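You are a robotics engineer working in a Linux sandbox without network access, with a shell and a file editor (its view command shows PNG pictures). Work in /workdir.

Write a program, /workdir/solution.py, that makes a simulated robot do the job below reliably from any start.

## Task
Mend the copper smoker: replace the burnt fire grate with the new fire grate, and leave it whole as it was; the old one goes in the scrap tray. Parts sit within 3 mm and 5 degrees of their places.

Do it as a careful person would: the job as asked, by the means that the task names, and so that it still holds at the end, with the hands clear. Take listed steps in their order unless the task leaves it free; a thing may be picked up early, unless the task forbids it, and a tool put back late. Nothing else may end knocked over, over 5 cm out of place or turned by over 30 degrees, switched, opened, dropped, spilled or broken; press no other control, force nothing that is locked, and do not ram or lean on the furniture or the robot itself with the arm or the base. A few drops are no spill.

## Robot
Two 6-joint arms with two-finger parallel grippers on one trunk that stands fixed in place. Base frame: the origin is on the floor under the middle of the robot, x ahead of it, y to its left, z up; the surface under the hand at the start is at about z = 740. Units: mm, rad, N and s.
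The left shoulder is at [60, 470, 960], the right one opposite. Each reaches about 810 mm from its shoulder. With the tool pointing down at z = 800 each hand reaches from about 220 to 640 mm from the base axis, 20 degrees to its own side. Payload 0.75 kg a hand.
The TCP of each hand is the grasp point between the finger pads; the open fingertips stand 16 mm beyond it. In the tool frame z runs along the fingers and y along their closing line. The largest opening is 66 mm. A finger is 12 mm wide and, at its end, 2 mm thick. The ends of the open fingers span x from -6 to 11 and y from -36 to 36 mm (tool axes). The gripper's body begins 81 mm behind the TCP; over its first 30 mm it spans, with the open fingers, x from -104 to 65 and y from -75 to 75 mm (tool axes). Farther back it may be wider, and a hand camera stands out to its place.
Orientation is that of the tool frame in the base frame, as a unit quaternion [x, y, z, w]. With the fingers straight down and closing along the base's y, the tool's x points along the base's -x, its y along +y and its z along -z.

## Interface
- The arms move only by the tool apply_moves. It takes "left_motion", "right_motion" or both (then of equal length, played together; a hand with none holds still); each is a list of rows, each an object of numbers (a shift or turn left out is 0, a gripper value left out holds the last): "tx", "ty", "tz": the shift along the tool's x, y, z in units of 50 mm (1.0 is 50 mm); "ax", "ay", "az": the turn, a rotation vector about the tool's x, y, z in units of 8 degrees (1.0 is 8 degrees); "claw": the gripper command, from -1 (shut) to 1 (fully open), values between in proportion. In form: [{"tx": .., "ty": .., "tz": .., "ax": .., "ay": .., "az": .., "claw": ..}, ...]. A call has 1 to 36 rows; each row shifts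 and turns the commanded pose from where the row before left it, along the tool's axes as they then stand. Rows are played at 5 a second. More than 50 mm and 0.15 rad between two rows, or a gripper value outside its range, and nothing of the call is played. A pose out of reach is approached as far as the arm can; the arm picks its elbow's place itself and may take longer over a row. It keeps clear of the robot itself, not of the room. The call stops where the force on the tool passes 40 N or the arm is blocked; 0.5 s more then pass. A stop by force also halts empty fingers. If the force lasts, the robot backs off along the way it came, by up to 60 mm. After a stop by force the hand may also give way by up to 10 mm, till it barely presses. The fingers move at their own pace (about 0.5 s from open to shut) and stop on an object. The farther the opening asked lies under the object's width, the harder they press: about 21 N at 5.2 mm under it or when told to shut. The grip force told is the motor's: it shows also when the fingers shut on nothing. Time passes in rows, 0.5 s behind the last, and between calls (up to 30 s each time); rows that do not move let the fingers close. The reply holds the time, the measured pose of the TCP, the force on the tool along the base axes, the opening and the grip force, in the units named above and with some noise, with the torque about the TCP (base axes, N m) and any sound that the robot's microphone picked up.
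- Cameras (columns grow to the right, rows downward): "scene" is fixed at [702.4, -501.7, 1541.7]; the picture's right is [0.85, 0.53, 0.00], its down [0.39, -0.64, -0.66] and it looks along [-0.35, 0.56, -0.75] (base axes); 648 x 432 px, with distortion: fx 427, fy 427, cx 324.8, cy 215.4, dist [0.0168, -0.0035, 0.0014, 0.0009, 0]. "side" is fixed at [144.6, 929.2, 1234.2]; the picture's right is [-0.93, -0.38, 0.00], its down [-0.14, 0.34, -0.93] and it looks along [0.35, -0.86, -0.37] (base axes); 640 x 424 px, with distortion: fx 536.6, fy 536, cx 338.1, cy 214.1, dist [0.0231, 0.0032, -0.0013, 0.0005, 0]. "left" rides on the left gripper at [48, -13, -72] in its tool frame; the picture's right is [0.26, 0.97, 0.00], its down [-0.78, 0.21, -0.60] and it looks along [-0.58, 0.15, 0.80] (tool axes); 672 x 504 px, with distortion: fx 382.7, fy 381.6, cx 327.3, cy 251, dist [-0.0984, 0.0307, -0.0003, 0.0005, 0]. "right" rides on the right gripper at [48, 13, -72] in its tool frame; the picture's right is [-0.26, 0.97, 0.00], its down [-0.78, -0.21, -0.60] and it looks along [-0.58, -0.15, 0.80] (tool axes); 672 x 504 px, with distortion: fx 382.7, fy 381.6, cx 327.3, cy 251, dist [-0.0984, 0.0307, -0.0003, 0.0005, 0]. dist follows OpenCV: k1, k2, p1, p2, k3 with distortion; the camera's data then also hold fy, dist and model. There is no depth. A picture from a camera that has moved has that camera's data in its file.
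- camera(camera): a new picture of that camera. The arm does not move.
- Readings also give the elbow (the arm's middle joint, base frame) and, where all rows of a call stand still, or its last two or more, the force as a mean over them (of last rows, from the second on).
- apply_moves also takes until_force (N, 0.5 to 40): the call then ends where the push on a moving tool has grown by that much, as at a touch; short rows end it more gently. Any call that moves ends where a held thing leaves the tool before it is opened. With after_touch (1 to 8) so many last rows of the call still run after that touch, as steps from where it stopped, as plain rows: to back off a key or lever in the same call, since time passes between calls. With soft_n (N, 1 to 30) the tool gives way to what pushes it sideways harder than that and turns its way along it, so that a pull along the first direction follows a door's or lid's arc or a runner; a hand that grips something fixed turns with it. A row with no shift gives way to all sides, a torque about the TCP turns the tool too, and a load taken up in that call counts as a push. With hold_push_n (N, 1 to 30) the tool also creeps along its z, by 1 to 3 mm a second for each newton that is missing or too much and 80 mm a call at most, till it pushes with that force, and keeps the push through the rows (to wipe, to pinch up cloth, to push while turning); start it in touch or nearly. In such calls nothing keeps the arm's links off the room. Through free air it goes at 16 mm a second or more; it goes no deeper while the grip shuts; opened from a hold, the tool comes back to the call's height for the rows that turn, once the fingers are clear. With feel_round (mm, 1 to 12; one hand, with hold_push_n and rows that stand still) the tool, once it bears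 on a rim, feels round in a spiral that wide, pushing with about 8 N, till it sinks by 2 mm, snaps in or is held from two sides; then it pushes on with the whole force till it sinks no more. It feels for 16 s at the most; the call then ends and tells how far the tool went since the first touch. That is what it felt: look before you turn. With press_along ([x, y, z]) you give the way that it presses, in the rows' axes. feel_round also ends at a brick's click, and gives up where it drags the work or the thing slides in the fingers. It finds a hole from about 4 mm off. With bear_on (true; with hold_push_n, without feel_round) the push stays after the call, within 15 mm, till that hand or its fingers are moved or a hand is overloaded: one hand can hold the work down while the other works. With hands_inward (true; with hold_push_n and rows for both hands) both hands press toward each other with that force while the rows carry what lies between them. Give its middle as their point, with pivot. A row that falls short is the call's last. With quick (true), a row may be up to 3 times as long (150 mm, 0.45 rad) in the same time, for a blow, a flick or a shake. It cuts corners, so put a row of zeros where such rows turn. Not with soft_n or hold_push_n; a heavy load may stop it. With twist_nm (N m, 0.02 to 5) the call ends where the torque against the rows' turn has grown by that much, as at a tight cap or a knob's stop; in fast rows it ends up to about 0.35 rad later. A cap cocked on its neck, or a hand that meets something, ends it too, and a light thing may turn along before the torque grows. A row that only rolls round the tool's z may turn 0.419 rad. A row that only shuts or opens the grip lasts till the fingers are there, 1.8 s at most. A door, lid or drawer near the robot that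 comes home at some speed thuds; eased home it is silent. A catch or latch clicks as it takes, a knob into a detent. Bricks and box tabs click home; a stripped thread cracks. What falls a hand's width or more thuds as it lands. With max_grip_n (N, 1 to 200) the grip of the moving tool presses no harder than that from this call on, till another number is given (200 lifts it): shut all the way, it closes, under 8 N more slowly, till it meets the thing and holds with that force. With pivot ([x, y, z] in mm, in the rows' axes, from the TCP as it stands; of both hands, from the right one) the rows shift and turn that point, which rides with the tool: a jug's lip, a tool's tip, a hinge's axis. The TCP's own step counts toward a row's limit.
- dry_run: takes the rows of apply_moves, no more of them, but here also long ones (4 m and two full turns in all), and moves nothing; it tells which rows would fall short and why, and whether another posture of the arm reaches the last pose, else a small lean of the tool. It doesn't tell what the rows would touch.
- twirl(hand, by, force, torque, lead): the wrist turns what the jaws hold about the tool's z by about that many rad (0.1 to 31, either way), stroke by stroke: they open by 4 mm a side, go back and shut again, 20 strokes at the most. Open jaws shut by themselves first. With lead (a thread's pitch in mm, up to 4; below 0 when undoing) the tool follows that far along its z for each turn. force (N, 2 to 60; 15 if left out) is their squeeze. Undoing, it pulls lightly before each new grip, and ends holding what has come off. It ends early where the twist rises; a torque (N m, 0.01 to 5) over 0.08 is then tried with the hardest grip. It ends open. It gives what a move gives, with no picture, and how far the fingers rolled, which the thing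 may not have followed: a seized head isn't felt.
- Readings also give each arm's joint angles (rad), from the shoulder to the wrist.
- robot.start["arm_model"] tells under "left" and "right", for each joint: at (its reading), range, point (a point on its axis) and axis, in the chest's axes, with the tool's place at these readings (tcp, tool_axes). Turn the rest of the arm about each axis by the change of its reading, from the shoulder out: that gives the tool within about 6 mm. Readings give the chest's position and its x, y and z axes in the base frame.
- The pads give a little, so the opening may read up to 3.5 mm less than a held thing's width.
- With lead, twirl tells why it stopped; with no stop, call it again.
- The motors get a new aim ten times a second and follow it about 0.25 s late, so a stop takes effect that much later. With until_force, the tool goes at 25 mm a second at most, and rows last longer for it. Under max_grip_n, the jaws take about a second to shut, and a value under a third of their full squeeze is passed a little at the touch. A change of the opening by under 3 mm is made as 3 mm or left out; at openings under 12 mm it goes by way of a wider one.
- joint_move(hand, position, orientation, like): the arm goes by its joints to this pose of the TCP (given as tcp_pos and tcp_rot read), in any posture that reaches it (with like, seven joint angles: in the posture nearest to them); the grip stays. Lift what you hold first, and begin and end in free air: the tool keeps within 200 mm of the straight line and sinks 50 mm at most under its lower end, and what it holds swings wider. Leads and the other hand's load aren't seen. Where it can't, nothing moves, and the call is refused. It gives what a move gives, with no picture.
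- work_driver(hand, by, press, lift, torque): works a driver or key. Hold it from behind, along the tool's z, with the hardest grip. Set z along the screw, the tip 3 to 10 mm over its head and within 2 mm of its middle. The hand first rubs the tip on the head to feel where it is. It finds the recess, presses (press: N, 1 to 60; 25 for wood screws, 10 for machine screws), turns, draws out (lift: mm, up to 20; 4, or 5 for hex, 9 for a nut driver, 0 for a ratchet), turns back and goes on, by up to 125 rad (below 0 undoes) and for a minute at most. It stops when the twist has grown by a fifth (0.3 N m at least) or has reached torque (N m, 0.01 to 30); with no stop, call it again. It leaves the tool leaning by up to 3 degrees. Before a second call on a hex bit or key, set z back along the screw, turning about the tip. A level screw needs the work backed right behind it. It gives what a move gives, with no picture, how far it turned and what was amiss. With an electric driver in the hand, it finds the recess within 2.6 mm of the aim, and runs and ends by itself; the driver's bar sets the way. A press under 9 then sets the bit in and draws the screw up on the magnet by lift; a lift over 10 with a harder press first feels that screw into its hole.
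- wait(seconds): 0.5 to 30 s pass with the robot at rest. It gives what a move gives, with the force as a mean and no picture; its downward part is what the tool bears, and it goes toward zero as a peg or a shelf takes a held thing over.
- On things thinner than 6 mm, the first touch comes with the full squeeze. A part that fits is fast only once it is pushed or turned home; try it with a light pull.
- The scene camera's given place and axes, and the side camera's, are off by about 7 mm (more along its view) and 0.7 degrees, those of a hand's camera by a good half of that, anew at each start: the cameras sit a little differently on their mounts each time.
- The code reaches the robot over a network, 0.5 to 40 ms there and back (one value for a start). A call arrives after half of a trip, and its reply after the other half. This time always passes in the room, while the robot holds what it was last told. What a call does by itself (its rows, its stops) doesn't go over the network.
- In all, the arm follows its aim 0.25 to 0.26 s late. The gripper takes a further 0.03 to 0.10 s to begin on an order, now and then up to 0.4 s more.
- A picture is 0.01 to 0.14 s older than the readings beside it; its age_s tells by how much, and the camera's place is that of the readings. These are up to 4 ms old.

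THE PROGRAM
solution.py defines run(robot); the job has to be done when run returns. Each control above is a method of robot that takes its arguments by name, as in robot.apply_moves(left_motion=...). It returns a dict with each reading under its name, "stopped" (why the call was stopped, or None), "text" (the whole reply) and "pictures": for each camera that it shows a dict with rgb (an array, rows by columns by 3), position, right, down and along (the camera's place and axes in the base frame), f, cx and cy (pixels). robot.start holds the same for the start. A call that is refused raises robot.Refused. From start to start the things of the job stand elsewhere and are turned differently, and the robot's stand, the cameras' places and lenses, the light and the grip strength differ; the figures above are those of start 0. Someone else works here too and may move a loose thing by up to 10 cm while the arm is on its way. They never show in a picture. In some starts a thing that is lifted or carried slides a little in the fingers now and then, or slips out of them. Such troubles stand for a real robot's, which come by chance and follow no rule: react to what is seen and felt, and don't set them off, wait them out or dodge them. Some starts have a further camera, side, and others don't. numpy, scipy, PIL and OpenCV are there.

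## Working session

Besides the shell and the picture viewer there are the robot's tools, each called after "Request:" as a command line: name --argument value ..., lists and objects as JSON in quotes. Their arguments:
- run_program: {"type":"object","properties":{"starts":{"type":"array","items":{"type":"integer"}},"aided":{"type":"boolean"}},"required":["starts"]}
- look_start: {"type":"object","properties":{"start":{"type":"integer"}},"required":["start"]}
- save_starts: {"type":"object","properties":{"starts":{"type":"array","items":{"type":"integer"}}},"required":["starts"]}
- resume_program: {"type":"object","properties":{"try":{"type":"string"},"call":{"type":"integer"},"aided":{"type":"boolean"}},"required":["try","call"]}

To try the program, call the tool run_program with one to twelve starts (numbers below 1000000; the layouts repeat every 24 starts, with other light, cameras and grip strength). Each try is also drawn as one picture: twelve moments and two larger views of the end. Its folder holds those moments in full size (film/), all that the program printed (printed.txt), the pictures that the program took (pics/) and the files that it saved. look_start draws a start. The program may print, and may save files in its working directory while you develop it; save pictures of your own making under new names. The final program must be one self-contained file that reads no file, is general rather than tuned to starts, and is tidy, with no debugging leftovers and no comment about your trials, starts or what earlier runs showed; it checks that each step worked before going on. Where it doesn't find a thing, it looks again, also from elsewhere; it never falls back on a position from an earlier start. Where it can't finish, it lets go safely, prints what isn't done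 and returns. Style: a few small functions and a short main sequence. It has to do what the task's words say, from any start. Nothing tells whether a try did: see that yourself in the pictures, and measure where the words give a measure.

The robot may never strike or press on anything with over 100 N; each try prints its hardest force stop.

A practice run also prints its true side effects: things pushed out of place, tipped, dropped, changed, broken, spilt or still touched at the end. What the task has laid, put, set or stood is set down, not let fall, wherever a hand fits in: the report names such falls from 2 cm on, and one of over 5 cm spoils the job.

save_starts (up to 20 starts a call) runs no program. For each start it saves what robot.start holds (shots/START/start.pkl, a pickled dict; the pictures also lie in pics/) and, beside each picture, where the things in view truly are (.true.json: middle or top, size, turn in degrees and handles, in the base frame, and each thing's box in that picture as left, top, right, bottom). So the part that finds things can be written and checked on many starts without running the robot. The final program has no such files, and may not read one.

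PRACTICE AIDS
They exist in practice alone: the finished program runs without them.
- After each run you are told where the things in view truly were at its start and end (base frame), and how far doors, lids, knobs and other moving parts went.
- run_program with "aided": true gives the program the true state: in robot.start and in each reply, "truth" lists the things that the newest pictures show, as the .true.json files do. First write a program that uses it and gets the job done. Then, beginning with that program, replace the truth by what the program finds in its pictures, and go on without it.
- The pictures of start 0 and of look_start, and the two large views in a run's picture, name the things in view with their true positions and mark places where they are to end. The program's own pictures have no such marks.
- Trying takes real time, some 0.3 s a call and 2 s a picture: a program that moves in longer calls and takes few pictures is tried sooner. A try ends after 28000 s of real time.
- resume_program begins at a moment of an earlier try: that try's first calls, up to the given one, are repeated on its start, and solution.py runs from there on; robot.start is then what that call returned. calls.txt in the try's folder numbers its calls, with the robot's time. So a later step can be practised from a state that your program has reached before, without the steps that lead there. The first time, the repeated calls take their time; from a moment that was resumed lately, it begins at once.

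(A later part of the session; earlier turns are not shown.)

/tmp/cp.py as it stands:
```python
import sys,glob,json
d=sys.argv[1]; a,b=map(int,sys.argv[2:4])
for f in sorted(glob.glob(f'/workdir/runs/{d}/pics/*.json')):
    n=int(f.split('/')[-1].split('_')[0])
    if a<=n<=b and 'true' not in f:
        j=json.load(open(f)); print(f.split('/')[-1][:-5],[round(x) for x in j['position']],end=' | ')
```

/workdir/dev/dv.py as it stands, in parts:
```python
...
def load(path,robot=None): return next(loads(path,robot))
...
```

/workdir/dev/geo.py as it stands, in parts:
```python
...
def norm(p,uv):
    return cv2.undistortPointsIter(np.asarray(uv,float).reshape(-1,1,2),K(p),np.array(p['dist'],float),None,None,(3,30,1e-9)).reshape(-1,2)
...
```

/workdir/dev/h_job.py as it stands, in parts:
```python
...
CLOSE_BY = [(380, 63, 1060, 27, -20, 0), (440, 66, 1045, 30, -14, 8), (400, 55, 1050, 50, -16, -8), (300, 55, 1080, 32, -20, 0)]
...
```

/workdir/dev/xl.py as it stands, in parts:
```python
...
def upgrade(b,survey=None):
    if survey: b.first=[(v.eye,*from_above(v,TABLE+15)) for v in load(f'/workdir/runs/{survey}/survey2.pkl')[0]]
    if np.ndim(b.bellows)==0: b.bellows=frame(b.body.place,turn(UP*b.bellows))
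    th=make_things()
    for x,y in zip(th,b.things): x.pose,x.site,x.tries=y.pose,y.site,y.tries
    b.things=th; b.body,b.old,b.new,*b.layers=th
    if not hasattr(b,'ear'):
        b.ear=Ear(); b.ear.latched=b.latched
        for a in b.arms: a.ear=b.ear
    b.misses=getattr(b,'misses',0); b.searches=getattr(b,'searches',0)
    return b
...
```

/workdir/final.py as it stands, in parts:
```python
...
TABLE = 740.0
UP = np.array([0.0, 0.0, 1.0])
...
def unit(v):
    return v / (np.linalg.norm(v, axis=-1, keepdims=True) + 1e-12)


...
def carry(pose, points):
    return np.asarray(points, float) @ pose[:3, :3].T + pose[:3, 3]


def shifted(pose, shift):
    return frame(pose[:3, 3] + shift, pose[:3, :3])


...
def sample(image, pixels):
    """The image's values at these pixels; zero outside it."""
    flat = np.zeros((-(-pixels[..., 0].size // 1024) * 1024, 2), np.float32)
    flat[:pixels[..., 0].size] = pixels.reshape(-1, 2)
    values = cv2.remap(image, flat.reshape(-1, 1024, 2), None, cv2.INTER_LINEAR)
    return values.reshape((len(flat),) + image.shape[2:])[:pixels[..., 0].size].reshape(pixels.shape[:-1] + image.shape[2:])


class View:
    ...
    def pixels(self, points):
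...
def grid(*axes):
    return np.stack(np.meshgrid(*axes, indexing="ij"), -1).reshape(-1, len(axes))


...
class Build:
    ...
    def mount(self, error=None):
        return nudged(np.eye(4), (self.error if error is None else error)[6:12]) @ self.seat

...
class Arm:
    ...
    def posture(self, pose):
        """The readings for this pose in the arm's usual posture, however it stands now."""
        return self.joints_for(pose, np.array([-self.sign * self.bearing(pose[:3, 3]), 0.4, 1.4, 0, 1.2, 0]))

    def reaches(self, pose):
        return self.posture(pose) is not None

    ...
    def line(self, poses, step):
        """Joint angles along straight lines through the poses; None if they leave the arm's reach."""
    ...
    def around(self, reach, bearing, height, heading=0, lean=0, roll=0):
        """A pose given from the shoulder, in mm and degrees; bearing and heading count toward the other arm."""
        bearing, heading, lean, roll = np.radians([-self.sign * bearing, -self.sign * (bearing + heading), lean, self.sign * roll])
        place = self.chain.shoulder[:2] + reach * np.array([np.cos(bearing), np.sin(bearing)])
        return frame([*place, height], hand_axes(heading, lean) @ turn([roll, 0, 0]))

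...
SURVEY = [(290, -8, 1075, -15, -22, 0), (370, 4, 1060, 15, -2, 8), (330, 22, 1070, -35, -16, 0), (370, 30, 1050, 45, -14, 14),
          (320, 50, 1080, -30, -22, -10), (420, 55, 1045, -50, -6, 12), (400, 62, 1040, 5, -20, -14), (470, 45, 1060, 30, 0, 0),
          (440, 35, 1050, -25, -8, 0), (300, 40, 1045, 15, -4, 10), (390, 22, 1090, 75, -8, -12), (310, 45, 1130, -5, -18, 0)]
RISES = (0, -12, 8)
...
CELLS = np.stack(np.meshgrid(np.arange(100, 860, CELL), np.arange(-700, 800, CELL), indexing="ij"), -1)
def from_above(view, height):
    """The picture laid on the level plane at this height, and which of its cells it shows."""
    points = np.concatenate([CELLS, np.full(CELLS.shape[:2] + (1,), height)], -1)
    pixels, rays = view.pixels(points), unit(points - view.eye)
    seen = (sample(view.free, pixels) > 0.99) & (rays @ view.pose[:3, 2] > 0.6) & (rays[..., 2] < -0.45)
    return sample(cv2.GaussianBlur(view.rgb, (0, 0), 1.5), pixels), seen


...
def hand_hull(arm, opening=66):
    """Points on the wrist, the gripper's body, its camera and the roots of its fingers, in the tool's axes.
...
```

View /tmp/m134.png

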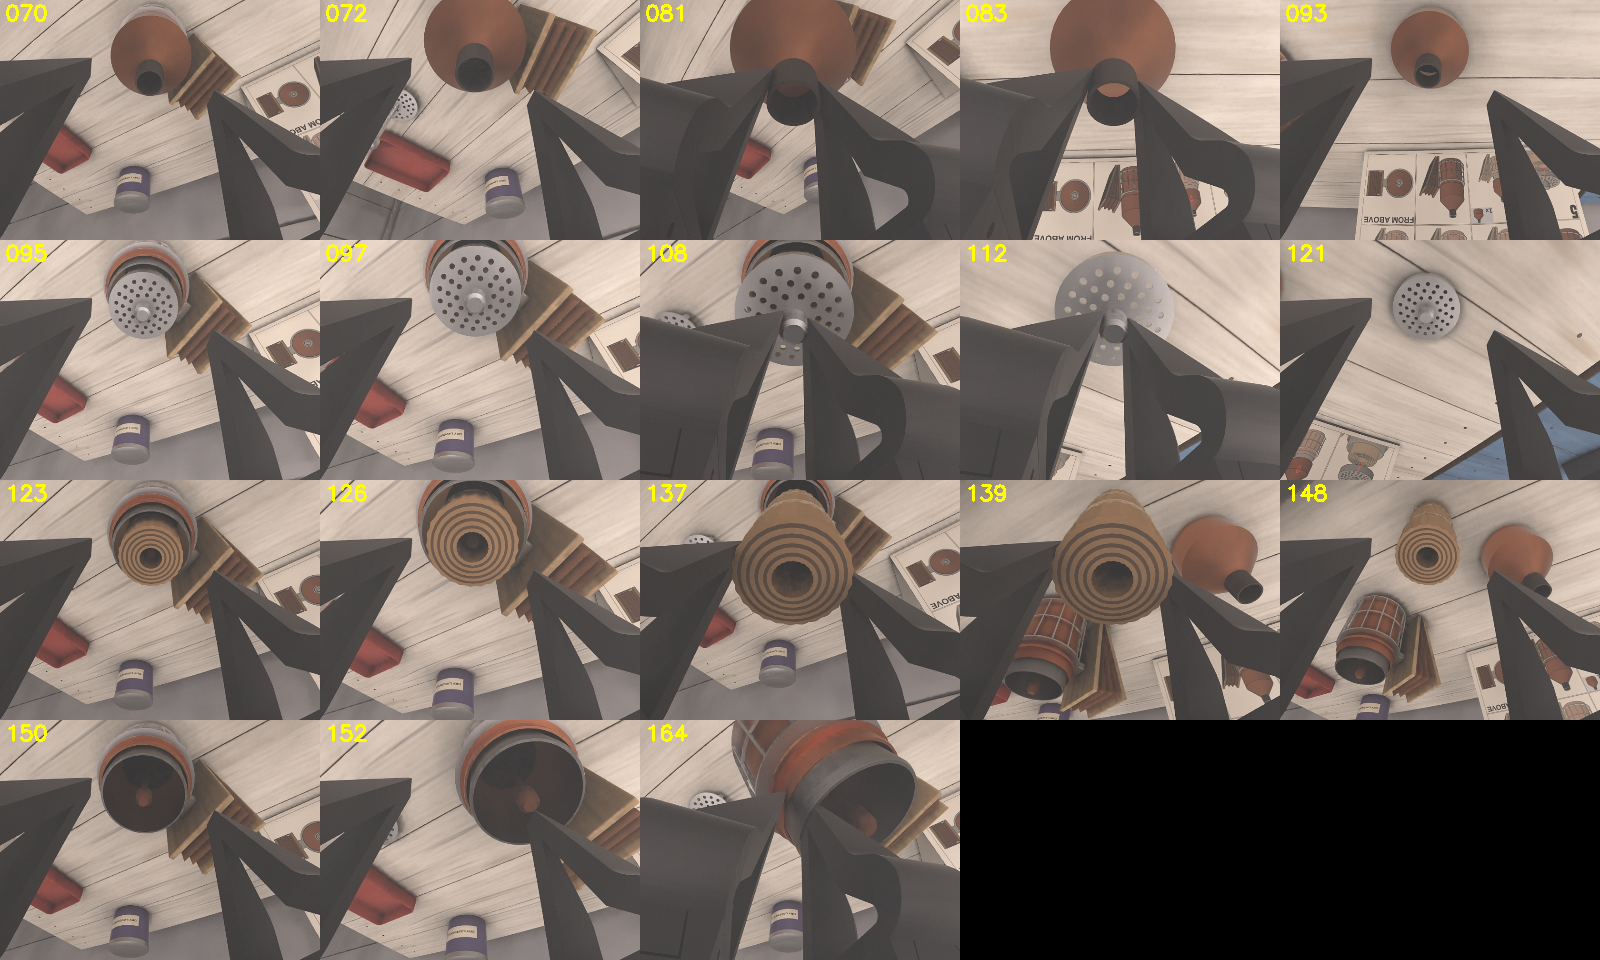

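```bash
cd /workdir && python3 /tmp/cp.py 088_start133 140 175; python3 - <<'EOF'
import cv2,numpy as np,glob,json
d='/workdir/runs/088_start134/pics/'
a=[cv2.imread(d+n+'_left.png') for n in ('152','164')]
print(open(d+'164_left.json').read()[:900])
cv2.imwrite('/tmp/m134.png',np.hstack([cv2.resize(x[:380,150:620],None,fx=1.7,fy=1.7,interpolation=cv2.INTER_CUBIC) for x in a]))
EOF
ls runs | grep -c . ; ls runs/*/LOG.pkl | wc -l; grep -h "^grip lin" runs/0[5-8]*/log.txt | awk '{print}' | head -70
```

```text
147_left [243, 564, 1020] | 149_left [277, 260, 1024] | 151_left [272, 217, 985] | 160_left [271, 218, 1082] | 164_left [458, 548, 969] | 172_left [423, 574, 996] | 175_left [279, 263, 1034] | {"position": [346.0, 110.0, 1064.3], "right": [0.5463, 0.8368, -0.0367], "down": [0.7142, -0.4423, 0.5425], "along": [0.4377, -0.3226, -0.8392], "f": 382.7, "cx": 327.3, "cy": 251.0, "fy": 381.6, "dist": [-0.0984, 0.0307, -0.0003, 0.0005, 0], "model": "radial", "age_s": 0.032}
207
79
grip lin @338.4 125.6 763.8 d(-0.0 0.3 -0.8) t(0.2 0.1) 2.50 F(0.2 -1.8 5.8) n126 
grip lin @295.6 564.1 740.5 d(3.1 0.5 -0.1) t(-0.2 -0.1) 2.50 F(-5.9 -1.1 1.8) n236 
grip lin @413.5 101.3 763.9 d(-0.2 -0.5 0.8) t(0.3 0.3) 2.20 F(3.8 -6.2 -1.0) n140 
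grip lin @322.9 500.3 738.8 d(-2.1 0.5 -0.6) t(0.5 -0.4) 2.00 F(0.7 -0.1 5.1) n281 
grip lin @410.8 104.1 762.6 d(-1.8 0.1 -0.3) t(0.3 0.0) 1.60 F(6.9 -5.9 -0.1) n345 
grip lin @419.7 220.9 764.5 d(0.4 -0.3 0.8) t(0.0 0.0) 2.40 F(-1.9 1.2 0.2) n139 
grip lin @466.2 628.7 738.6 d(-1.0 0.4 -1.7) t(0.1 -0.1) 2.40 F(1.7 0.1 8.1) n288 
grip lin @306.6 155.1 764.2 d(-0.2 0.2 -0.8) t(0.1 0.2) 2.60 F(2.2 -6.1 0.2) n127 
grip lin @244.6 643.4 740.6 d(-0.3 -0.4 -0.3) t(0.0 -0.1) 2.60 F(-1.8 0.4 5.9) n254 
grip lin @394.1 53.6 763.5 d(-0.2 0.1 -1.1) t(0.0 0.0) 1.60 F(2.2 -2.9 7.9) n129 
grip lin @322.8 451.7 739.2 d(-1.2 0.2 -0.8) t(0.2 -0.1) 1.60 F(0.3 0.1 5.5) n279 
grip lin @414.7 140.4 767.7 d(1.7 -0.0 2.6) t(-0.4 -0.1) 1.80 F(-1.0 1.6 0.0) n132 
grip lin @483.8 307.2 740.4 d(-0.4 0.1 -1.4) t(-0.1 0.1) 1.40 F(1.5 -1.9 8.0) n270 
grip lin @437.0 295.4 764.6 d(-0.6 -0.2 -0.3) t(0.2 0.0) 1.60 F(-6.8 3.7 3.0) n128 
grip lin @274.7 197.0 740.5 d(-0.9 0.7 -0.4) t(0.2 -0.3) 2.00 F(-3.8 7.8 -0.3) n265 
grip lin @334.4 146.1 763.1 d(-0.8 2.3 -0.6) t(0.3 -0.5) 2.30 F(-1.4 -0.1 3.8) n132 
grip lin @273.4 322.9 738.8 d(-0.7 0.8 -1.1) t(-0.4 -0.1) 2.50 F(-0.4 0.4 4.2) n248 
grip lin @333.9 126.4 763.7 d(-2.9 -0.1 -2.0) t(0.4 0.1) 3.90 F(-0.5 -0.8 1.1) n127 
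grip lin @308.4 628.9 740.6 d(-0.4 -0.2 -0.4) t(0.2 -0.1) 2.10 F(-2.9 -0.8 4.7) n243 
grip lin @414.0 101.8 760.1 d(-1.1 1.0 -2.4) t(0.3 -0.2) 1.80 F(-6.0 6.2 1.8) n127 
grip lin @484.3 290.5 736.0 d(-0.1 -1.2 -1.9) t(-0.0 0.2) 1.40 F(5.2 -2.3 8.3) n264 
grip lin @410.2 222.8 762.8 d(-1.3 0.7 -1.4) t(0.4 -0.1) 2.70 F(0.6 -2.0 8.1) n118 
grip lin @274.4 85.0 738.5 d(-0.7 1.5 -1.6) t(0.1 -0.3) 2.70 F(-0.7 2.4 4.4) n304 
grip lin @306.3 155.9 764.0 d(-0.5 0.7 -0.7) t(0.1 -0.1) 2.60 F(2.9 -4.1 8.3) n128 
grip lin @245.4 643.5 740.0 d(-0.3 -0.1 -0.4) t(0.1 0.1) 2.60 F(0.3 0.0 5.6) n256 
grip lin @388.4 53.5 764.5 d(-0.3 0.3 -0.5) t(0.1 -0.0) 1.40 F(-1.5 2.7 4.8) n143 
grip lin @323.8 467.2 739.6 d(-1.1 0.3 -1.0) t(0.1 -0.1) 1.40 F(-0.4 0.5 7.9) n465 
grip lin @413.8 140.7 766.0 d(1.0 -1.0 0.5) t(-0.1 0.1) 2.50 F(-2.5 1.9 3.3) n125 
grip lin @339.4 308.3 740.2 d(-1.3 2.0 -1.3) t(-0.1 -0.5) 2.50 F(-5.4 3.9 0.9) n262 
grip lin @427.1 300.3 761.9 d(-1.0 0.5 -2.6) t(0.2 -0.2) 1.50 F(-1.7 1.1 3.2) n126 
grip lin @516.4 485.1 739.6 d(0.2 -0.2 -1.2) t(-0.2 -0.1) 1.50 F(2.0 -0.2 7.0) n227 
grip lin @330.8 148.9 764.3 d(-0.4 -0.3 0.1) t(-0.1 0.2) 2.30 F(2.1 -2.3 -0.7) n133 
grip lin @275.1 324.5 739.2 d(-1.8 0.8 -1.1) t(-0.1 -0.2) 2.00 F(1.4 0.3 2.2) n244 
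grip lin @377.8 158.7 764.1 d(0.5 0.4 0.7) t(-0.1 -0.0) 2.50 F(3.4 -5.1 -0.6) n132 
grip lin @499.4 468.5 739.7 d(0.2 -0.5 0.1) t(0.1 0.1) 2.50 F(-8.4 1.0 0.5) n263 
grip lin @317.0 146.7 763.6 d(-0.5 0.9 -1.0) t(0.2 -0.1) 2.60 F(0.7 -0.5 8.2) n126 
grip lin @371.0 151.8 765.4 d(-0.0 -0.9 0.6) t(0.0 0.2) 2.40 F(-2.4 3.0 0.3) n126 
grip lin @483.1 547.8 738.0 d(-0.6 0.7 -1.4) t(0.3 -0.1) 2.20 F(2.0 0.9 5.5) n264 
grip lin @434.5 215.5 764.2 d(0.1 -0.6 0.1) t(-0.1 0.2) 2.50 F(0.2 -0.6 0.0) n127 
grip lin @483.8 594.0 738.5 d(0.6 0.0 0.9) t(0.1 0.2) 2.60 F(3.5 1.3 1.0) n302 
grip lin @485.6 597.0 737.1 d(1.4 1.2 -0.1) t(0.1 0.2) 2.40 F(-9.4 -2.7 1.5) n329 
grip lin @351.4 105.8 764.4 d(-0.9 -0.7 0.0) t(0.1 0.1) 1.60 F(-0.6 -0.2 -0.1) n127 
grip lin @386.7 275.9 741.1 d(-1.5 -0.3 0.5) t(-0.0 -0.0) 1.40 F(2.4 -2.4 0.1) n255 
grip lin @445.5 107.6 765.4 d(0.2 -0.2 -0.3) t(0.1 0.0) 2.00 F(-4.0 3.8 2.1) n127 
grip lin @325.2 532.9 743.8 d(-0.2 -0.3 0.7) t(-0.2 -0.3) 1.20 F(7.0 0.3 -0.1) n282 
grip lin @417.7 221.5 761.0 d(-0.7 0.6 -2.1) t(0.2 -0.0) 2.60 F(-0.4 0.1 5.0) n126 
grip lin @276.6 85.8 738.5 d(-0.4 0.8 -0.7) t(0.1 -0.2) 2.20 F(-1.5 1.8 7.0) n225 
grip lin @373.5 130.1 764.9 d(-0.2 -1.1 0.3) t(0.0 0.3) 1.60 F(1.5 -2.3 -0.2) n132 
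grip lin @483.4 548.0 739.7 d(-1.6 0.0 -1.7) t(-0.0 0.0) 1.90 F(-6.4 -0.5 1.6) n273 
grip lin @258.7 308.6 740.9 d(-0.2 0.2 -0.2) t(0.2 0.1) 2.60 F(0.6 -0.3 5.6) n430 
grip lin @412.1 141.1 764.3 d(-0.2 -0.2 -0.4) t(0.0 0.1) 2.00 F(-2.1 0.9 4.3) n126 
grip lin @468.5 307.3 740.8 d(-0.3 -0.4 -0.6) t(-0.1 0.1) 2.00 F(-2.7 0.8 3.6) n253 
grip lin @340.6 150.9 762.0 d(0.3 1.1 -1.6) t(0.0 0.1) 2.00 F(0.8 -1.3 6.1) n135 
grip lin @275.7 324.1 738.6 d(-0.2 0.1 -0.5) t(-0.4 -0.0) 2.20 F(0.1 0.5 3.7) n245 
grip lin @336.2 150.8 762.1 d(-1.0 1.3 -1.1) t(0.2 -0.2) 2.00 F(-2.0 3.3 2.0) n290 
```

View /tmp/m134.png

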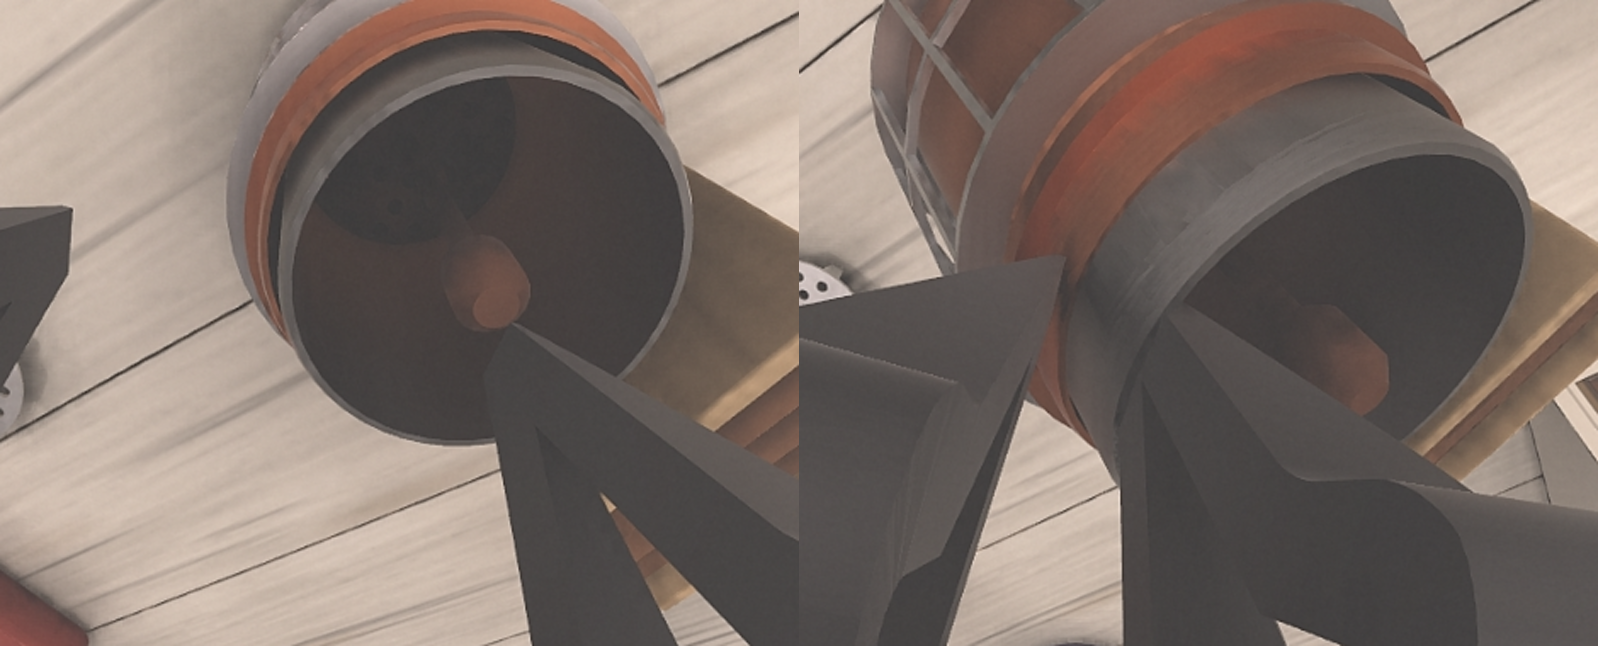

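```bash
cd /workdir && grep -H "^grip lin" runs/*/log.txt | awk '{w=$(NF-4); for(i=1;i<=NF;i++) if($i ~ /^F\(/) w=$(i-1); if (w>2.85 || w<1.3) print}' | cut -c1-170; echo; f=$(grep -l "grip lin @333.9 126.4" runs/*/log.txt); grep -A4 "grip lin @333.9 126.4" $f; python3 /tmp/cp.py 088_start138 215 290; grep -n "def fit_edges" -A32 dev/b_see.py
```

```text
runs/015_start1/log.txt:grip lin @439.5 293.9 761.6 d(0.4 0.0 0.0) t(0.1 -0.1) 3.90 F(-5.8 2.9 2.7) n128 pop
runs/038_start62/log.txt:grip lin @407.4 112.3 761.1 d(-2.7 -0.1 -3.2) t(0.6 -0.0) 4.10 F(-4.3 3.6 1.2) n126 
runs/075_start91/log.txt:grip lin @333.9 126.4 763.7 d(-2.9 -0.1 -2.0) t(0.4 0.1) 3.90 F(-0.5 -0.8 1.1) n127 
runs/076_start105/log.txt:grip lin @325.2 532.9 743.8 d(-0.2 -0.3 0.7) t(-0.2 -0.3) 1.20 F(7.0 0.3 -0.1) n282 

grip lin @333.9 126.4 763.7 d(-2.9 -0.1 -2.0) t(0.4 0.1) 3.90 F(-0.5 -0.8 1.1) n127 
hold lin @331.7 126.4 897.3 d(-0.9 -0.5 1.1) t(0.8 -0.0) 0.82 F(0.4 -0.8 -6.9) n130 
hold lin @307.3 630.8 784.2 d(-0.1 0.2 0.3) t(-0.0 -0.1) 0.96 F(0.4 -0.5 4.2) n133 
low lin @308.2 628.8 774.3 d(0.2 0.8 0.1) t(-0.2 0.2) 2.30 F(0.0 1.1 4.2) n134 
low lin @308.1 628.9 748.6 d(0.1 0.9 0.6) t(-0.5 0.1) 2.30 F(1.5 2.5 3.8) n135 
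217_left [271, 583, 1026] | 219_left [349, 257, 1004] | 221_left [270, 580, 1026] | 223_left [290, 594, 986] | 231_left [290, 595, 991] | 239_left [338, 490, 1158] | 242_left [384, 458, 1134] | 244_left [345, 326, 1147] | 246_left [377, 315, 1132] | 248_left [239, 205, 1156] | 250_left [262, 133, 1120] | 252_left [210, 126, 1120] | 255_left [365, 180, 1129] | 257_left [382, 210, 1122] | 259_left [263, 314, 1123] | 261_left [397, 367, 1163] | 263_left [252, 254, 1212] | 265_left [217, 153, 1142] | 267_left [238, 97, 1125] | 270_left [273, 174, 1128] | 272_left [216, 246, 1165] | 275_right [335, -492, 1162] | 277_right [383, -458, 1137] | 279_right [341, -330, 1156] | 281_right [378, -318, 1132] | 284_right [240, -210, 1164] | 286_right [260, -135, 1127] | 288_right [214, -130, 1121] | 290_right [369, -183, 1132] | 89:def fit_edges(views, edges_of, state, spread, reaches, copper=False):
90-    """Bends `state` till the edges that edges_of(view, state) predicts lie on those of the pictures.
91-
92-    edges_of gives points and tangents in the thing's own axes, and a function from a state to the thing's pose.
93-    Returns the state and the share of the visible edge points that were met."""
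94-    start, state = np.array(state, float), np.array(state, float)
95-    for reach in reaches:
96-        misses, slopes, weights, visible, due = [], [], [], 0, 30
97-        for view in views:
98-            points, tangents, pose_of = edges_of(view, state)
99-            if not len(points):
100-                continue
101-            pose = pose_of(state)
102-            found, across, weight = view.edges(carry(pose, points), tangents @ pose[:3, :3].T, reach, copper)
103-            here = view.pixels(carry(pose, points))
104-            visible, due = visible + (sample(view.free, here) > 0.9).sum(), max(due, 0.5 * len(points))
105-            misses.append(((found - here) * across).sum(1))
106-            slopes.append(np.transpose([((view.pixels(carry(pose_of(state + d), points)) - here) * across).sum(1) / d.sum()
107-                                        for d in np.diag(np.multiply(spread, 1e-3))]))
108-            weights.append(weight)
109-        if not misses:
110-            return state, 0.0
111-        miss, slope, weight = np.concatenate(misses), np.vstack(slopes), np.concatenate(weights)
112-        step = np.zeros_like(state)
113-        for scale in (reach, reach / 2, reach / 3, reach / 4):
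114-            trust = weight / (1 + ((miss - slope @ step) / scale) ** 2) ** 2 * 0.5
115-            step = np.linalg.solve(slope.T @ (slope * trust[:, None]) + np.diag(np.power(spread, -2.0)),
116-                                   slope.T @ (miss * trust) + (start - state) / np.square(spread))
117-        state = state + step
118-    return state, (weight * (np.abs(miss - slope @ step) < 1.0)).sum() / max(visible, due)
119-
120-
121-def grid(*axes):
```

```bash
cd /workdir && python3 - <<'EOF'
import cv2,numpy as np
d='/workdir/runs/088_start138/pics/'
names='221 223 231 239 242 261'.split()
ims=[cv2.putText(cv2.resize(cv2.imread(d+n+'_left.png'),(504,378)),n,(5,20),0,0.7,(0,255,255),2) for n in names]
cv2.imwrite('/tmp/m138.png',np.vstack([np.hstack(ims[i:i+3]) for i in (0,3)]))
EOF
sed -n '192,206p' runs/088_start138/calls.txt; cat dev/b_see.py | sed -n 1,88p
```

```text
192 418.7 s apply_moves
193 419.6 s apply_moves
194 421.2 s apply_moves
195 423.3 s apply_moves
196 425.3 s apply_moves
197 425.3 s camera
198 427.7 s apply_moves
199 429.6 s apply_moves
200 431.8 s apply_moves
201 433.3 s apply_moves
202 434.1 s joint_move
203 438.5 s apply_moves
204 441.8 s apply_moves
205 441.9 s camera
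206 445.6 s apply_moves
from functools import lru_cache
from a_kin import *


# ---------------------------------------------------------------- pictures

def camera_pose(picture):
    return frame(picture["position"], np.transpose([picture["right"], picture["down"], picture["along"]]))


def sample(image, pixels):
    """The image's values at these pixels; zero outside it."""
    flat = np.zeros((-(-pixels[..., 0].size // 1024) * 1024, 2), np.float32)
    flat[:pixels[..., 0].size] = pixels.reshape(-1, 2)
    values = cv2.remap(image, flat.reshape(-1, 1024, 2), None, cv2.INTER_LINEAR)
    return values.reshape((len(flat),) + image.shape[2:])[:pixels[..., 0].size].reshape(pixels.shape[:-1] + image.shape[2:])


class View:
    """A picture with its lens and the pose of its camera."""

    def __init__(self, picture, pose):
        self.rgb, self.pose = picture["rgb"], pose
        self.focal = np.array([picture["f"], picture.get("fy", picture["f"])])
        self.middle = np.array([picture["cx"], picture["cy"]])
        self.dist = np.array(picture.get("dist", np.zeros(5)), float)
        self.free = np.ones(self.rgb.shape[:2], np.float32)

    @property
    def eye(self):
        return self.pose[:3, 3]

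    def flat(self, pixels):
        """Pixels as undistorted directions (x, y, 1) in the camera's axes."""
        bent = (np.reshape(pixels, (-1, 1, 2)) - self.middle) / self.focal
        xy = cv2.undistortPointsIter(bent, np.eye(3), self.dist, None, None, (3, 20, 1e-8))
        return np.c_[xy[:, 0], np.ones(len(xy))]

    def pixels(self, points):
        local = (points - self.eye) @ self.pose[:3, :3]
        x, y = np.moveaxis(np.clip(local[..., :2] / np.maximum(local[..., 2:], 1e-3), -2, 2), -1, 0)
        k1, k2, p1, p2, k3 = self.dist
        r = x * x + y * y
        gain = 1 + r * (k1 + r * (k2 + r * k3))
        bent = [x * gain + 2 * p1 * x * y + p2 * (r + 2 * x * x), y * gain + 2 * p2 * x * y + p1 * (r + 2 * y * y)]
        return np.stack(bent, -1) * self.focal + self.middle

    def outline(self, points, tangents):
        """Pixels of points on an edge, and the directions across the edge there."""
        pixels = self.pixels(points)
        return pixels, unit(self.pixels(points + 0.1 * tangents) - pixels)[..., ::-1] * [-1, 1]

    @lru_cache(maxsize=14)
    def slopes(self, blur):
        """The gradients of the blurred picture's logarithm and of its redness, in thousandths."""
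        colour = np.float32(self.rgb)
        soft = cv2.GaussianBlur(np.dstack([np.log(colour + 10), (colour[..., 0] - colour[..., 2]) / (0.7 * colour.mean())]), (0, 0), blur)
        return [np.int16(cv2.Sobel(soft, -1, *d, scale=blur * 300).round()) for d in ((1, 0), (0, 1))]

    def contrast(self, pixels, across, blur, copper):
        """How steeply the colour changes at these pixels in these directions; with `copper`, how steeply it turns redder."""
        gx, gy = (sample(g, pixels) for g in self.slopes(blur))
        slope = (gx * across[..., :1] + gy * across[..., 1:]) / 1000
        return np.maximum(slope[..., 3], 0) if copper else np.linalg.norm(slope[..., :3], axis=-1)

    def evidence(self, points, tangents, blur, copper=False):
        """From 0 to 1: how well the picture shows an edge at each of these points."""
        pixels, across = self.outline(points, tangents)
        sharp = self.contrast(pixels, across, blur, copper) - 1.5 * self.contrast(pixels, across[..., ::-1] * [-1, 1], blur, copper)
        free = sample(self.free, pixels)
        return np.clip(sharp / 0.15, 0, 1) * free, free

    def edges(self, points, tangents, reach, copper):
        """For each point: the pixel of the best edge within reach, the direction across it and a weight."""
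        pixels, across = self.outline(points, tangents)
        steps = np.arange(-reach, reach + 0.1, 0.5)
        line = pixels[:, None] + steps[:, None] * across[:, None]
        power = self.contrast(line, across[:, None], 1.0, copper)
        peak = (power[:, 1:-1] >= power[:, :-2]) & (power[:, 1:-1] > power[:, 2:])
        merit = np.sqrt(power[:, 1:-1]) * peak * np.exp(-(steps[1:-1] / reach) ** 2)
        n, k = np.arange(len(pixels)), merit.argmax(1) + 1
        before, top, after = power[n, k - 1], power[n, k], power[n, k + 1]
        shift = steps[k] + np.clip(0.25 * (before - after) / (before - 2 * top + after - 1e-9), -0.25, 0.25)
        aligned = top > 1.5 * self.contrast(line[n, k], across[:, ::-1] * [-1, 1], 1.0, copper)
        weight = np.clip(top / 0.08 - 0.4, 0, 1) * peak[n, k - 1] * aligned * (sample(self.free, line).min(1) > 0.9)
        return pixels + shift[:, None] * across, across, weight
```

View /tmp/m138.png

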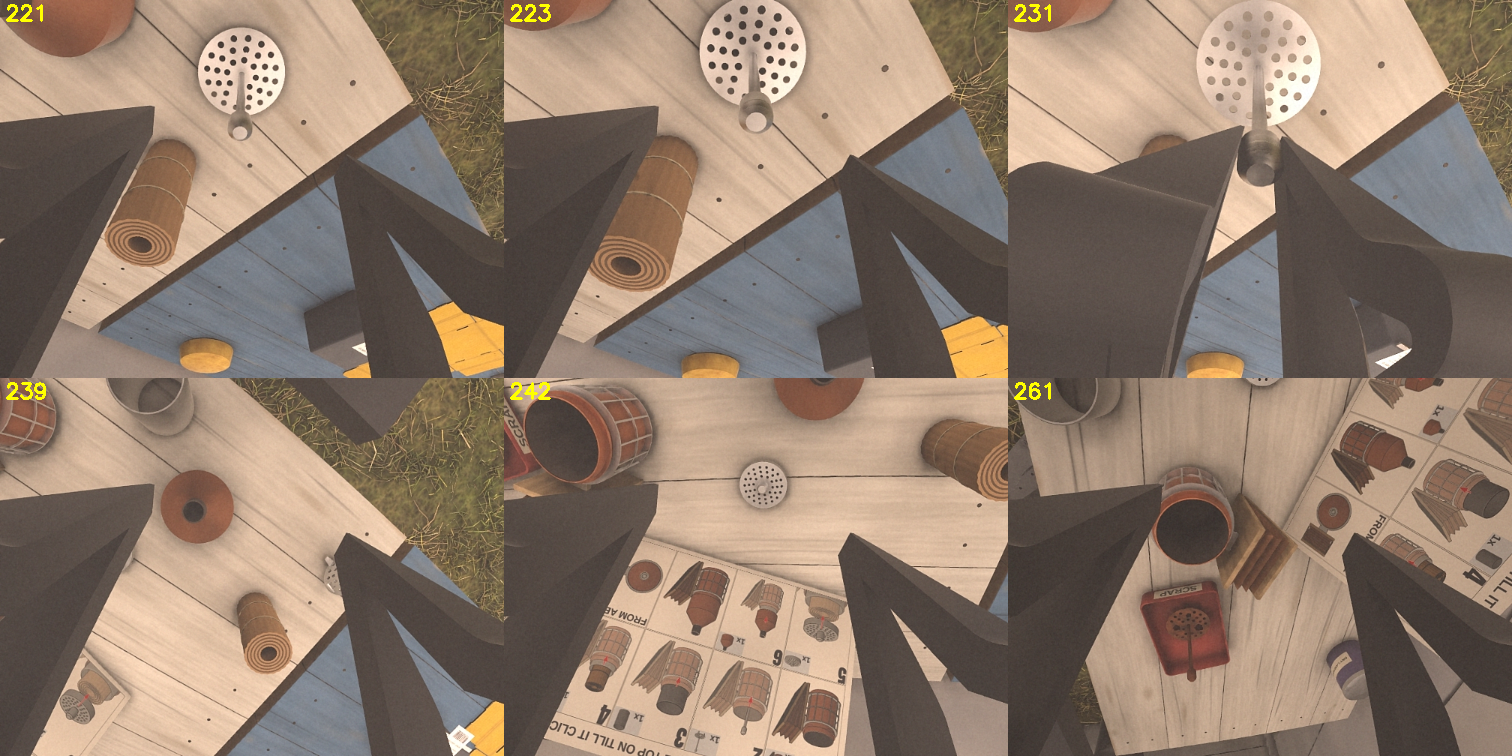

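```bash
cd /workdir && cp -r dev dev_bak8 && cat dev/ed.py && ls runs/*/survey2.pkl | tail -3 && cat > /tmp/cov.py <<'EOF'
from i_main import *
from dv import *
import glob
f=sorted(glob.glob('/workdir/runs/084*/ck*.pkl'),key=lambda s:int(s.split('ck')[-1][:-4]))[0]
n,tr,(b,_)=load(f)
views=load(f.rsplit('/',1)[0]+'/survey2.pkl')[0]
def cover(arm,places):
    c=np.zeros(CELLS.shape[:2])
    v0=[v for v in views if v.build.chain.shoulder[1]*arm.sign>0][0]
    for p in places:
        pose=arm.around(*p); ok=[arm.reaches(shifted(pose,UP*r)) for r in RISES]
        v=copy(v0); v.pose=pose@arm.build.mount()
        hull=carry(pose,hand_hull(arm))
        print(arm.side,p,ok,pose[:3,3].round(),'y',hull[:,1].min().round(),hull[:,1].max().round(),'q',None if not ok[0] else arm.posture(pose).round(2))
        c+=from_above(v,TABLE+20)[1]
    return c
NEW=eval(sys.argv[1])
old=sum(cover(a,SURVEY+CLOSE_BY) for a in b.arms); print('---')
new=sum(cover(a,NEW) for a in b.arms)
import matplotlib; matplotlib.use('Agg'); import matplotlib.pyplot as plt
fig,ax=plt.subplots(2,1,figsize=(12,11))
for a,c in zip(ax,(old,old+new)):
    m=a.imshow(np.minimum(c,5),origin='lower',extent=(-700,800,100,860),cmap='viridis',vmin=0,vmax=5)
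plt.colorbar(m); plt.tight_layout(); plt.savefig('/tmp/cov.png',dpi=80)
EOF
./py /tmp/cov.py "[(290,0,1075,-70,0,0),(400,-3,1060,-65,0,0),(300,0,1080,-40,-5,0)]" 2>&1 | tail -14
```

```text
def sub(path,pairs):
    s=open(path).read()
    for a,b in pairs:
        if isinstance(a,tuple):
            i=s.index(a[0]); j=s.index(a[1],i) if a[1] else len(s); s=s[:i]+b+s[j:]
        else:
            assert a in s,(path,a); s=s.replace(a,b)
    open(path,'w').write(s)
runs/076_start99/survey2.pkl
runs/084_start120/survey2.pkl
runs/084_start122/survey2.pkl
right (400, 55, 1050, 50, -16, -8) [True, True, True] [ 289. -142. 1050.] y -206.0 -5.0 q [ 1.08  0.19  1.39 -0.24  1.66 -0.81]
right (300, 55, 1080, 32, -20, 0) [True, True, True] [ 232. -224. 1080.] y -269.0 -83.0 q [ 1.04 -0.01  1.56 -0.11  1.89 -0.53]
---
left (290, 0, 1075, -70, 0, 0) [True, True, True] [ 350.  470. 1075.] y 383.0 593.0 q [ 0.02 -0.22  1.77 -0.02  1.57  1.18]
left (400, -3, 1060, -65, 0, 0) [True, True, True] [ 459.  491. 1060.] y 403.0 616.0 q [-0.04  0.14  1.4  -0.02  1.58  1.1 ]
left (300, 0, 1080, -40, -5, 0) [True, True, True] [ 360.  470. 1080.] y 376.0 599.0 q [-0.02 -0.15  1.68  0.03  1.65  0.63]
right (290, 0, 1075, -70, 0, 0) [True, True, True] [ 350. -470. 1075.] y -593.0 -383.0 q [-0.02 -0.24  1.78  0.05  1.58  1.17]
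right (400, -3, 1060, -65, 0, 0) [True, True, True] [ 459. -491. 1060.] y -615.0 -402.0 q [-0.07  0.13  1.41  0.05  1.59  1.09]
right (300, 0, 1080, -40, -5, 0) [True, True, True] [ 360. -470. 1080.] y -598.0 -375.0 q [-0.06 -0.16  1.69  0.11  1.67  0.62]
Traceback (most recent call last):
  File "/tmp/cov.py", line 20, in <module>
    import matplotlib; matplotlib.use('Agg'); import matplotlib.pyplot as plt
    ^^^^^^^^^^^^^^^^^
ModuleNotFoundError: No module named 'matplotlib'
```

```bash
cd /workdir && python3 - <<'EOF'
s=open('/tmp/cov.py').read()
i=s.index('import matplotlib')
s=s[:i]+'''ims=[]
for c in (old,old+new):
    im=cv2.resize(cv2.applyColorMap(np.uint8(np.minimum(c,5)*51),cv2.COLORMAP_VIRIDIS),None,fx=3,fy=3,interpolation=0)
    for y in range(-700,800,100): cv2.line(im,(int((y+700)*.75),0),(int((y+700)*.75),10),(255,255,255)); cv2.putText(im,str(y),(int((y+700)*.75),22),0,.4,(255,255,255))
    for x in range(200,860,100): cv2.putText(im,str(x),(0,int((x-100)*.75)),0,.4,(255,255,255))
    ims.append(im)
cv2.imwrite('/tmp/cov.png',np.vstack(ims))
'''
open('/tmp/cov.py','w').write(s)
EOF
./py /tmp/cov.py "[(290,0,1075,-70,0,0),(400,-3,1060,-65,0,0),(300,0,1080,-40,-5,0)]" 2>&1 | head -3
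```

```text
left (290, -8, 1075, -15, -22, 0) [True, True, True] [ 347.  510. 1075.] y 430.0 629.0 q [-0.18  0.01  1.56  0.06  1.92  0.19]
left (370, 4, 1060, 15, -2, 8) [True, True, True] [ 429.  444. 1060.] y 350.0 546.0 q [ 0.02  0.09  1.47  0.1   1.63 -0.36]
left (330, 22, 1070, -35, -16, 0) [True, True, True] [ 366.  346. 1070.] y 264.0 447.0 q [0.32 0.06 1.49 0.12 1.8  0.51]
```

View /tmp/cov.png

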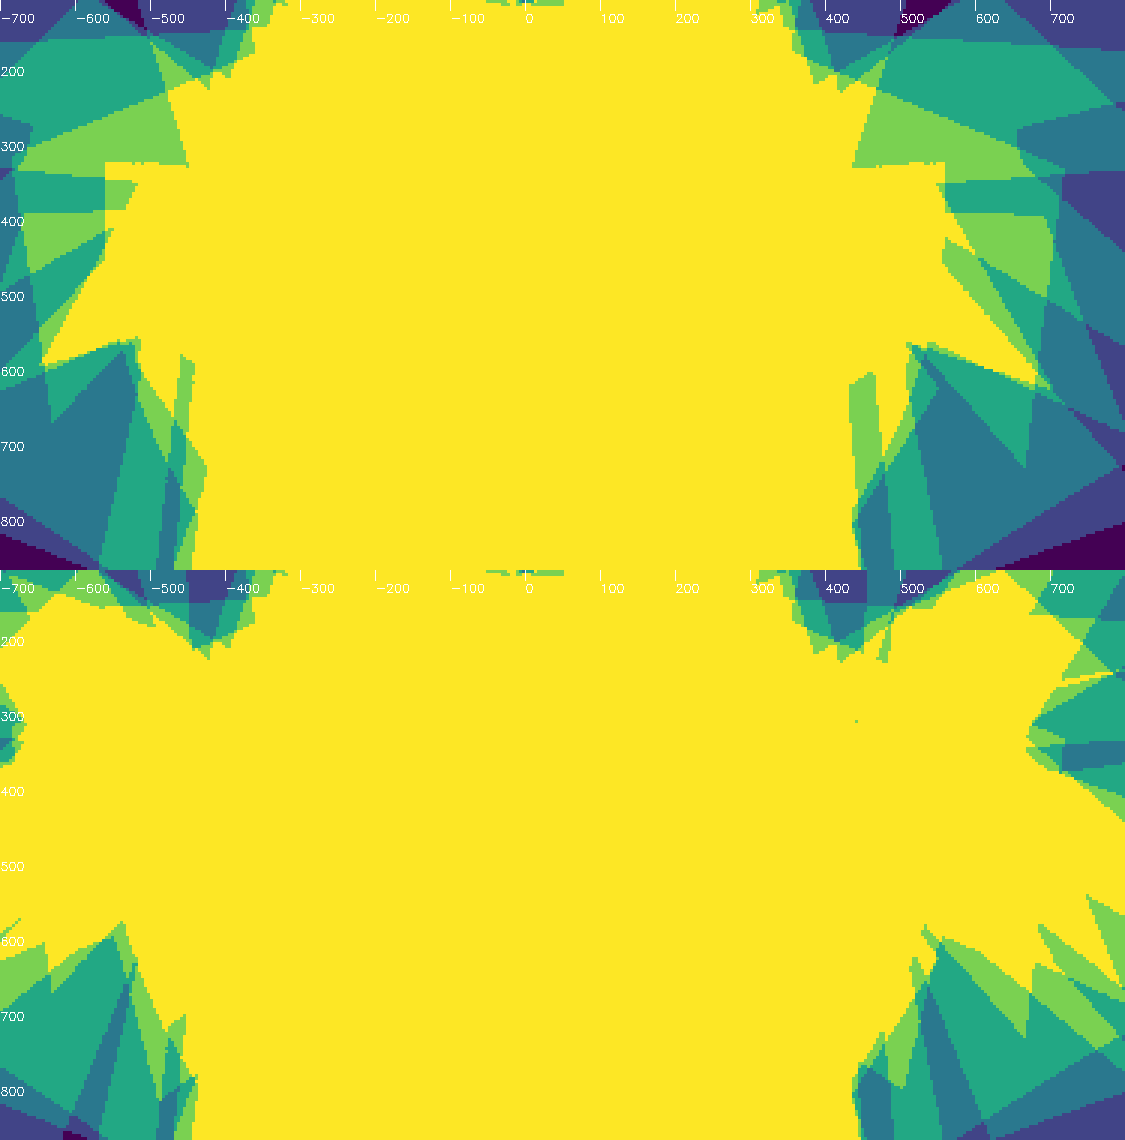

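```bash
cd /workdir && cat > /tmp/cov2.py <<'EOF'
from i_main import *
from dv import *
import glob
f=sorted(glob.glob('/workdir/runs/084*/ck*.pkl'),key=lambda s:int(s.split('ck')[-1][:-4]))[0]
n,tr,(b,_)=load(f)
views=load(f.rsplit('/',1)[0]+'/survey2.pkl')[0]
arm=b.arms[0]; v0=views[0]
P=grid(np.arange(220,640,15),np.arange(540,830,15),[TABLE+20])
def seen(p):
    pose=arm.around(*p)
    if not all(arm.reaches(shifted(pose,UP*r)) for r in (-20,15)) or carry(pose,hand_hull(arm))[:,1].max()>640: return None
    q=arm.posture(pose)
    if abs(q[5])>1.7 or abs(q[3])>0.8: return None
    v=copy(v0); v.pose=pose@arm.build.mount()
    d=np.linalg.norm(P-v.eye,axis=1)
    return (sample(v.free,v.pixels(P))>.99)*np.clip(430/d,0,1)**2*(unit(P-v.eye)@v.pose[:3,2]>.6)
base=sum(s for s in [(lambda p:(sample((v:=copy(v0)).free,(setattr(v,'pose',arm.around(*p)@arm.build.mount()) or v).pixels(P))>.99)*np.clip(430/np.linalg.norm(P-v.eye,axis=1),0,1)**2)(p) for p in SURVEY])
C=[(r,be,h,hd,l,0) for r in (260,300,350,400,450) for be in (-16,-8,0,8) for h in (1050,) for hd in (-100,-80,-60,-45) for l in (-10,0,10,20,30)]
S={p:s for p in C if (s:=seen(p)) is not None}; print(len(S))
sc=lambda c:np.mean(1-np.exp(-c/1.5))
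ch=[]
for it in range(9):
    if len(ch)==3: ch.pop(0)
    cur=base+sum(S[p] for p in ch)
    ch.append(max(S,key=lambda p:sc(cur+S[p])))
    c=cur+S[ch[-1]]
    print(ch,round(sc(base),2),round(sc(c),2),np.percentile(c,[0,5,25,50]))
EOF
./py /tmp/cov2.py | tail -4
```

```text
  File "/tmp/cov2.py", line 17
    base=sum(s for s in [(lambda p:(sample((v:=copy(v0)).free,(setattr(v,'pose',arm.around(*p)@arm.build.mount()) or v).pixels(P))>.99)*np.clip(430/np.linalg.norm(P-v.eye,axis=1),0,1)**2)(p) for p in SURVEY])
                                            ^^^^^^^^^^^
SyntaxError: assignment expression cannot be used in a comprehension iterable expression
```

```bash
cd /workdir && python3 - <<'EOF'
s=open('/tmp/cov2.py').read().split('\n')
s=[l if not l.startswith('base=') else 'base=sum(seen(p,False) for p in SURVEY)' for l in s]
s='\n'.join(s).replace('def seen(p):','def seen(p,chk=True):').replace('    if not all(arm','    if chk and (not all(arm').replace('.max()>640:','.max()>640):').replace('if abs(q[5])>1.7 or abs(q[3])>0.8:','if chk and (abs(q[5])>1.7 or abs(q[3])>0.8):')
open('/tmp/cov2.py','w').write(s)
EOF
./py /tmp/cov2.py | tail -4
```

```text
[(350, -8, 1050, -45, 20, 0), (400, -8, 1050, -60, 20, 0), (400, 8, 1050, -80, 30, 0)] 0.65 0.91 [1.57 2.38 3.17 3.97]
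[(400, -8, 1050, -60, 20, 0), (400, 8, 1050, -80, 30, 0), (350, -8, 1050, -45, 20, 0)] 0.65 0.91 [1.57 2.38 3.17 3.97]
[(400, 8, 1050, -80, 30, 0), (350, -8, 1050, -45, 20, 0), (400, -8, 1050, -60, 20, 0)] 0.65 0.91 [1.57 2.38 3.17 3.97]
[(350, -8, 1050, -45, 20, 0), (400, -8, 1050, -60, 20, 0), (400, 8, 1050, -80, 30, 0)] 0.65 0.91 [1.57 2.38 3.17 3.97]
```

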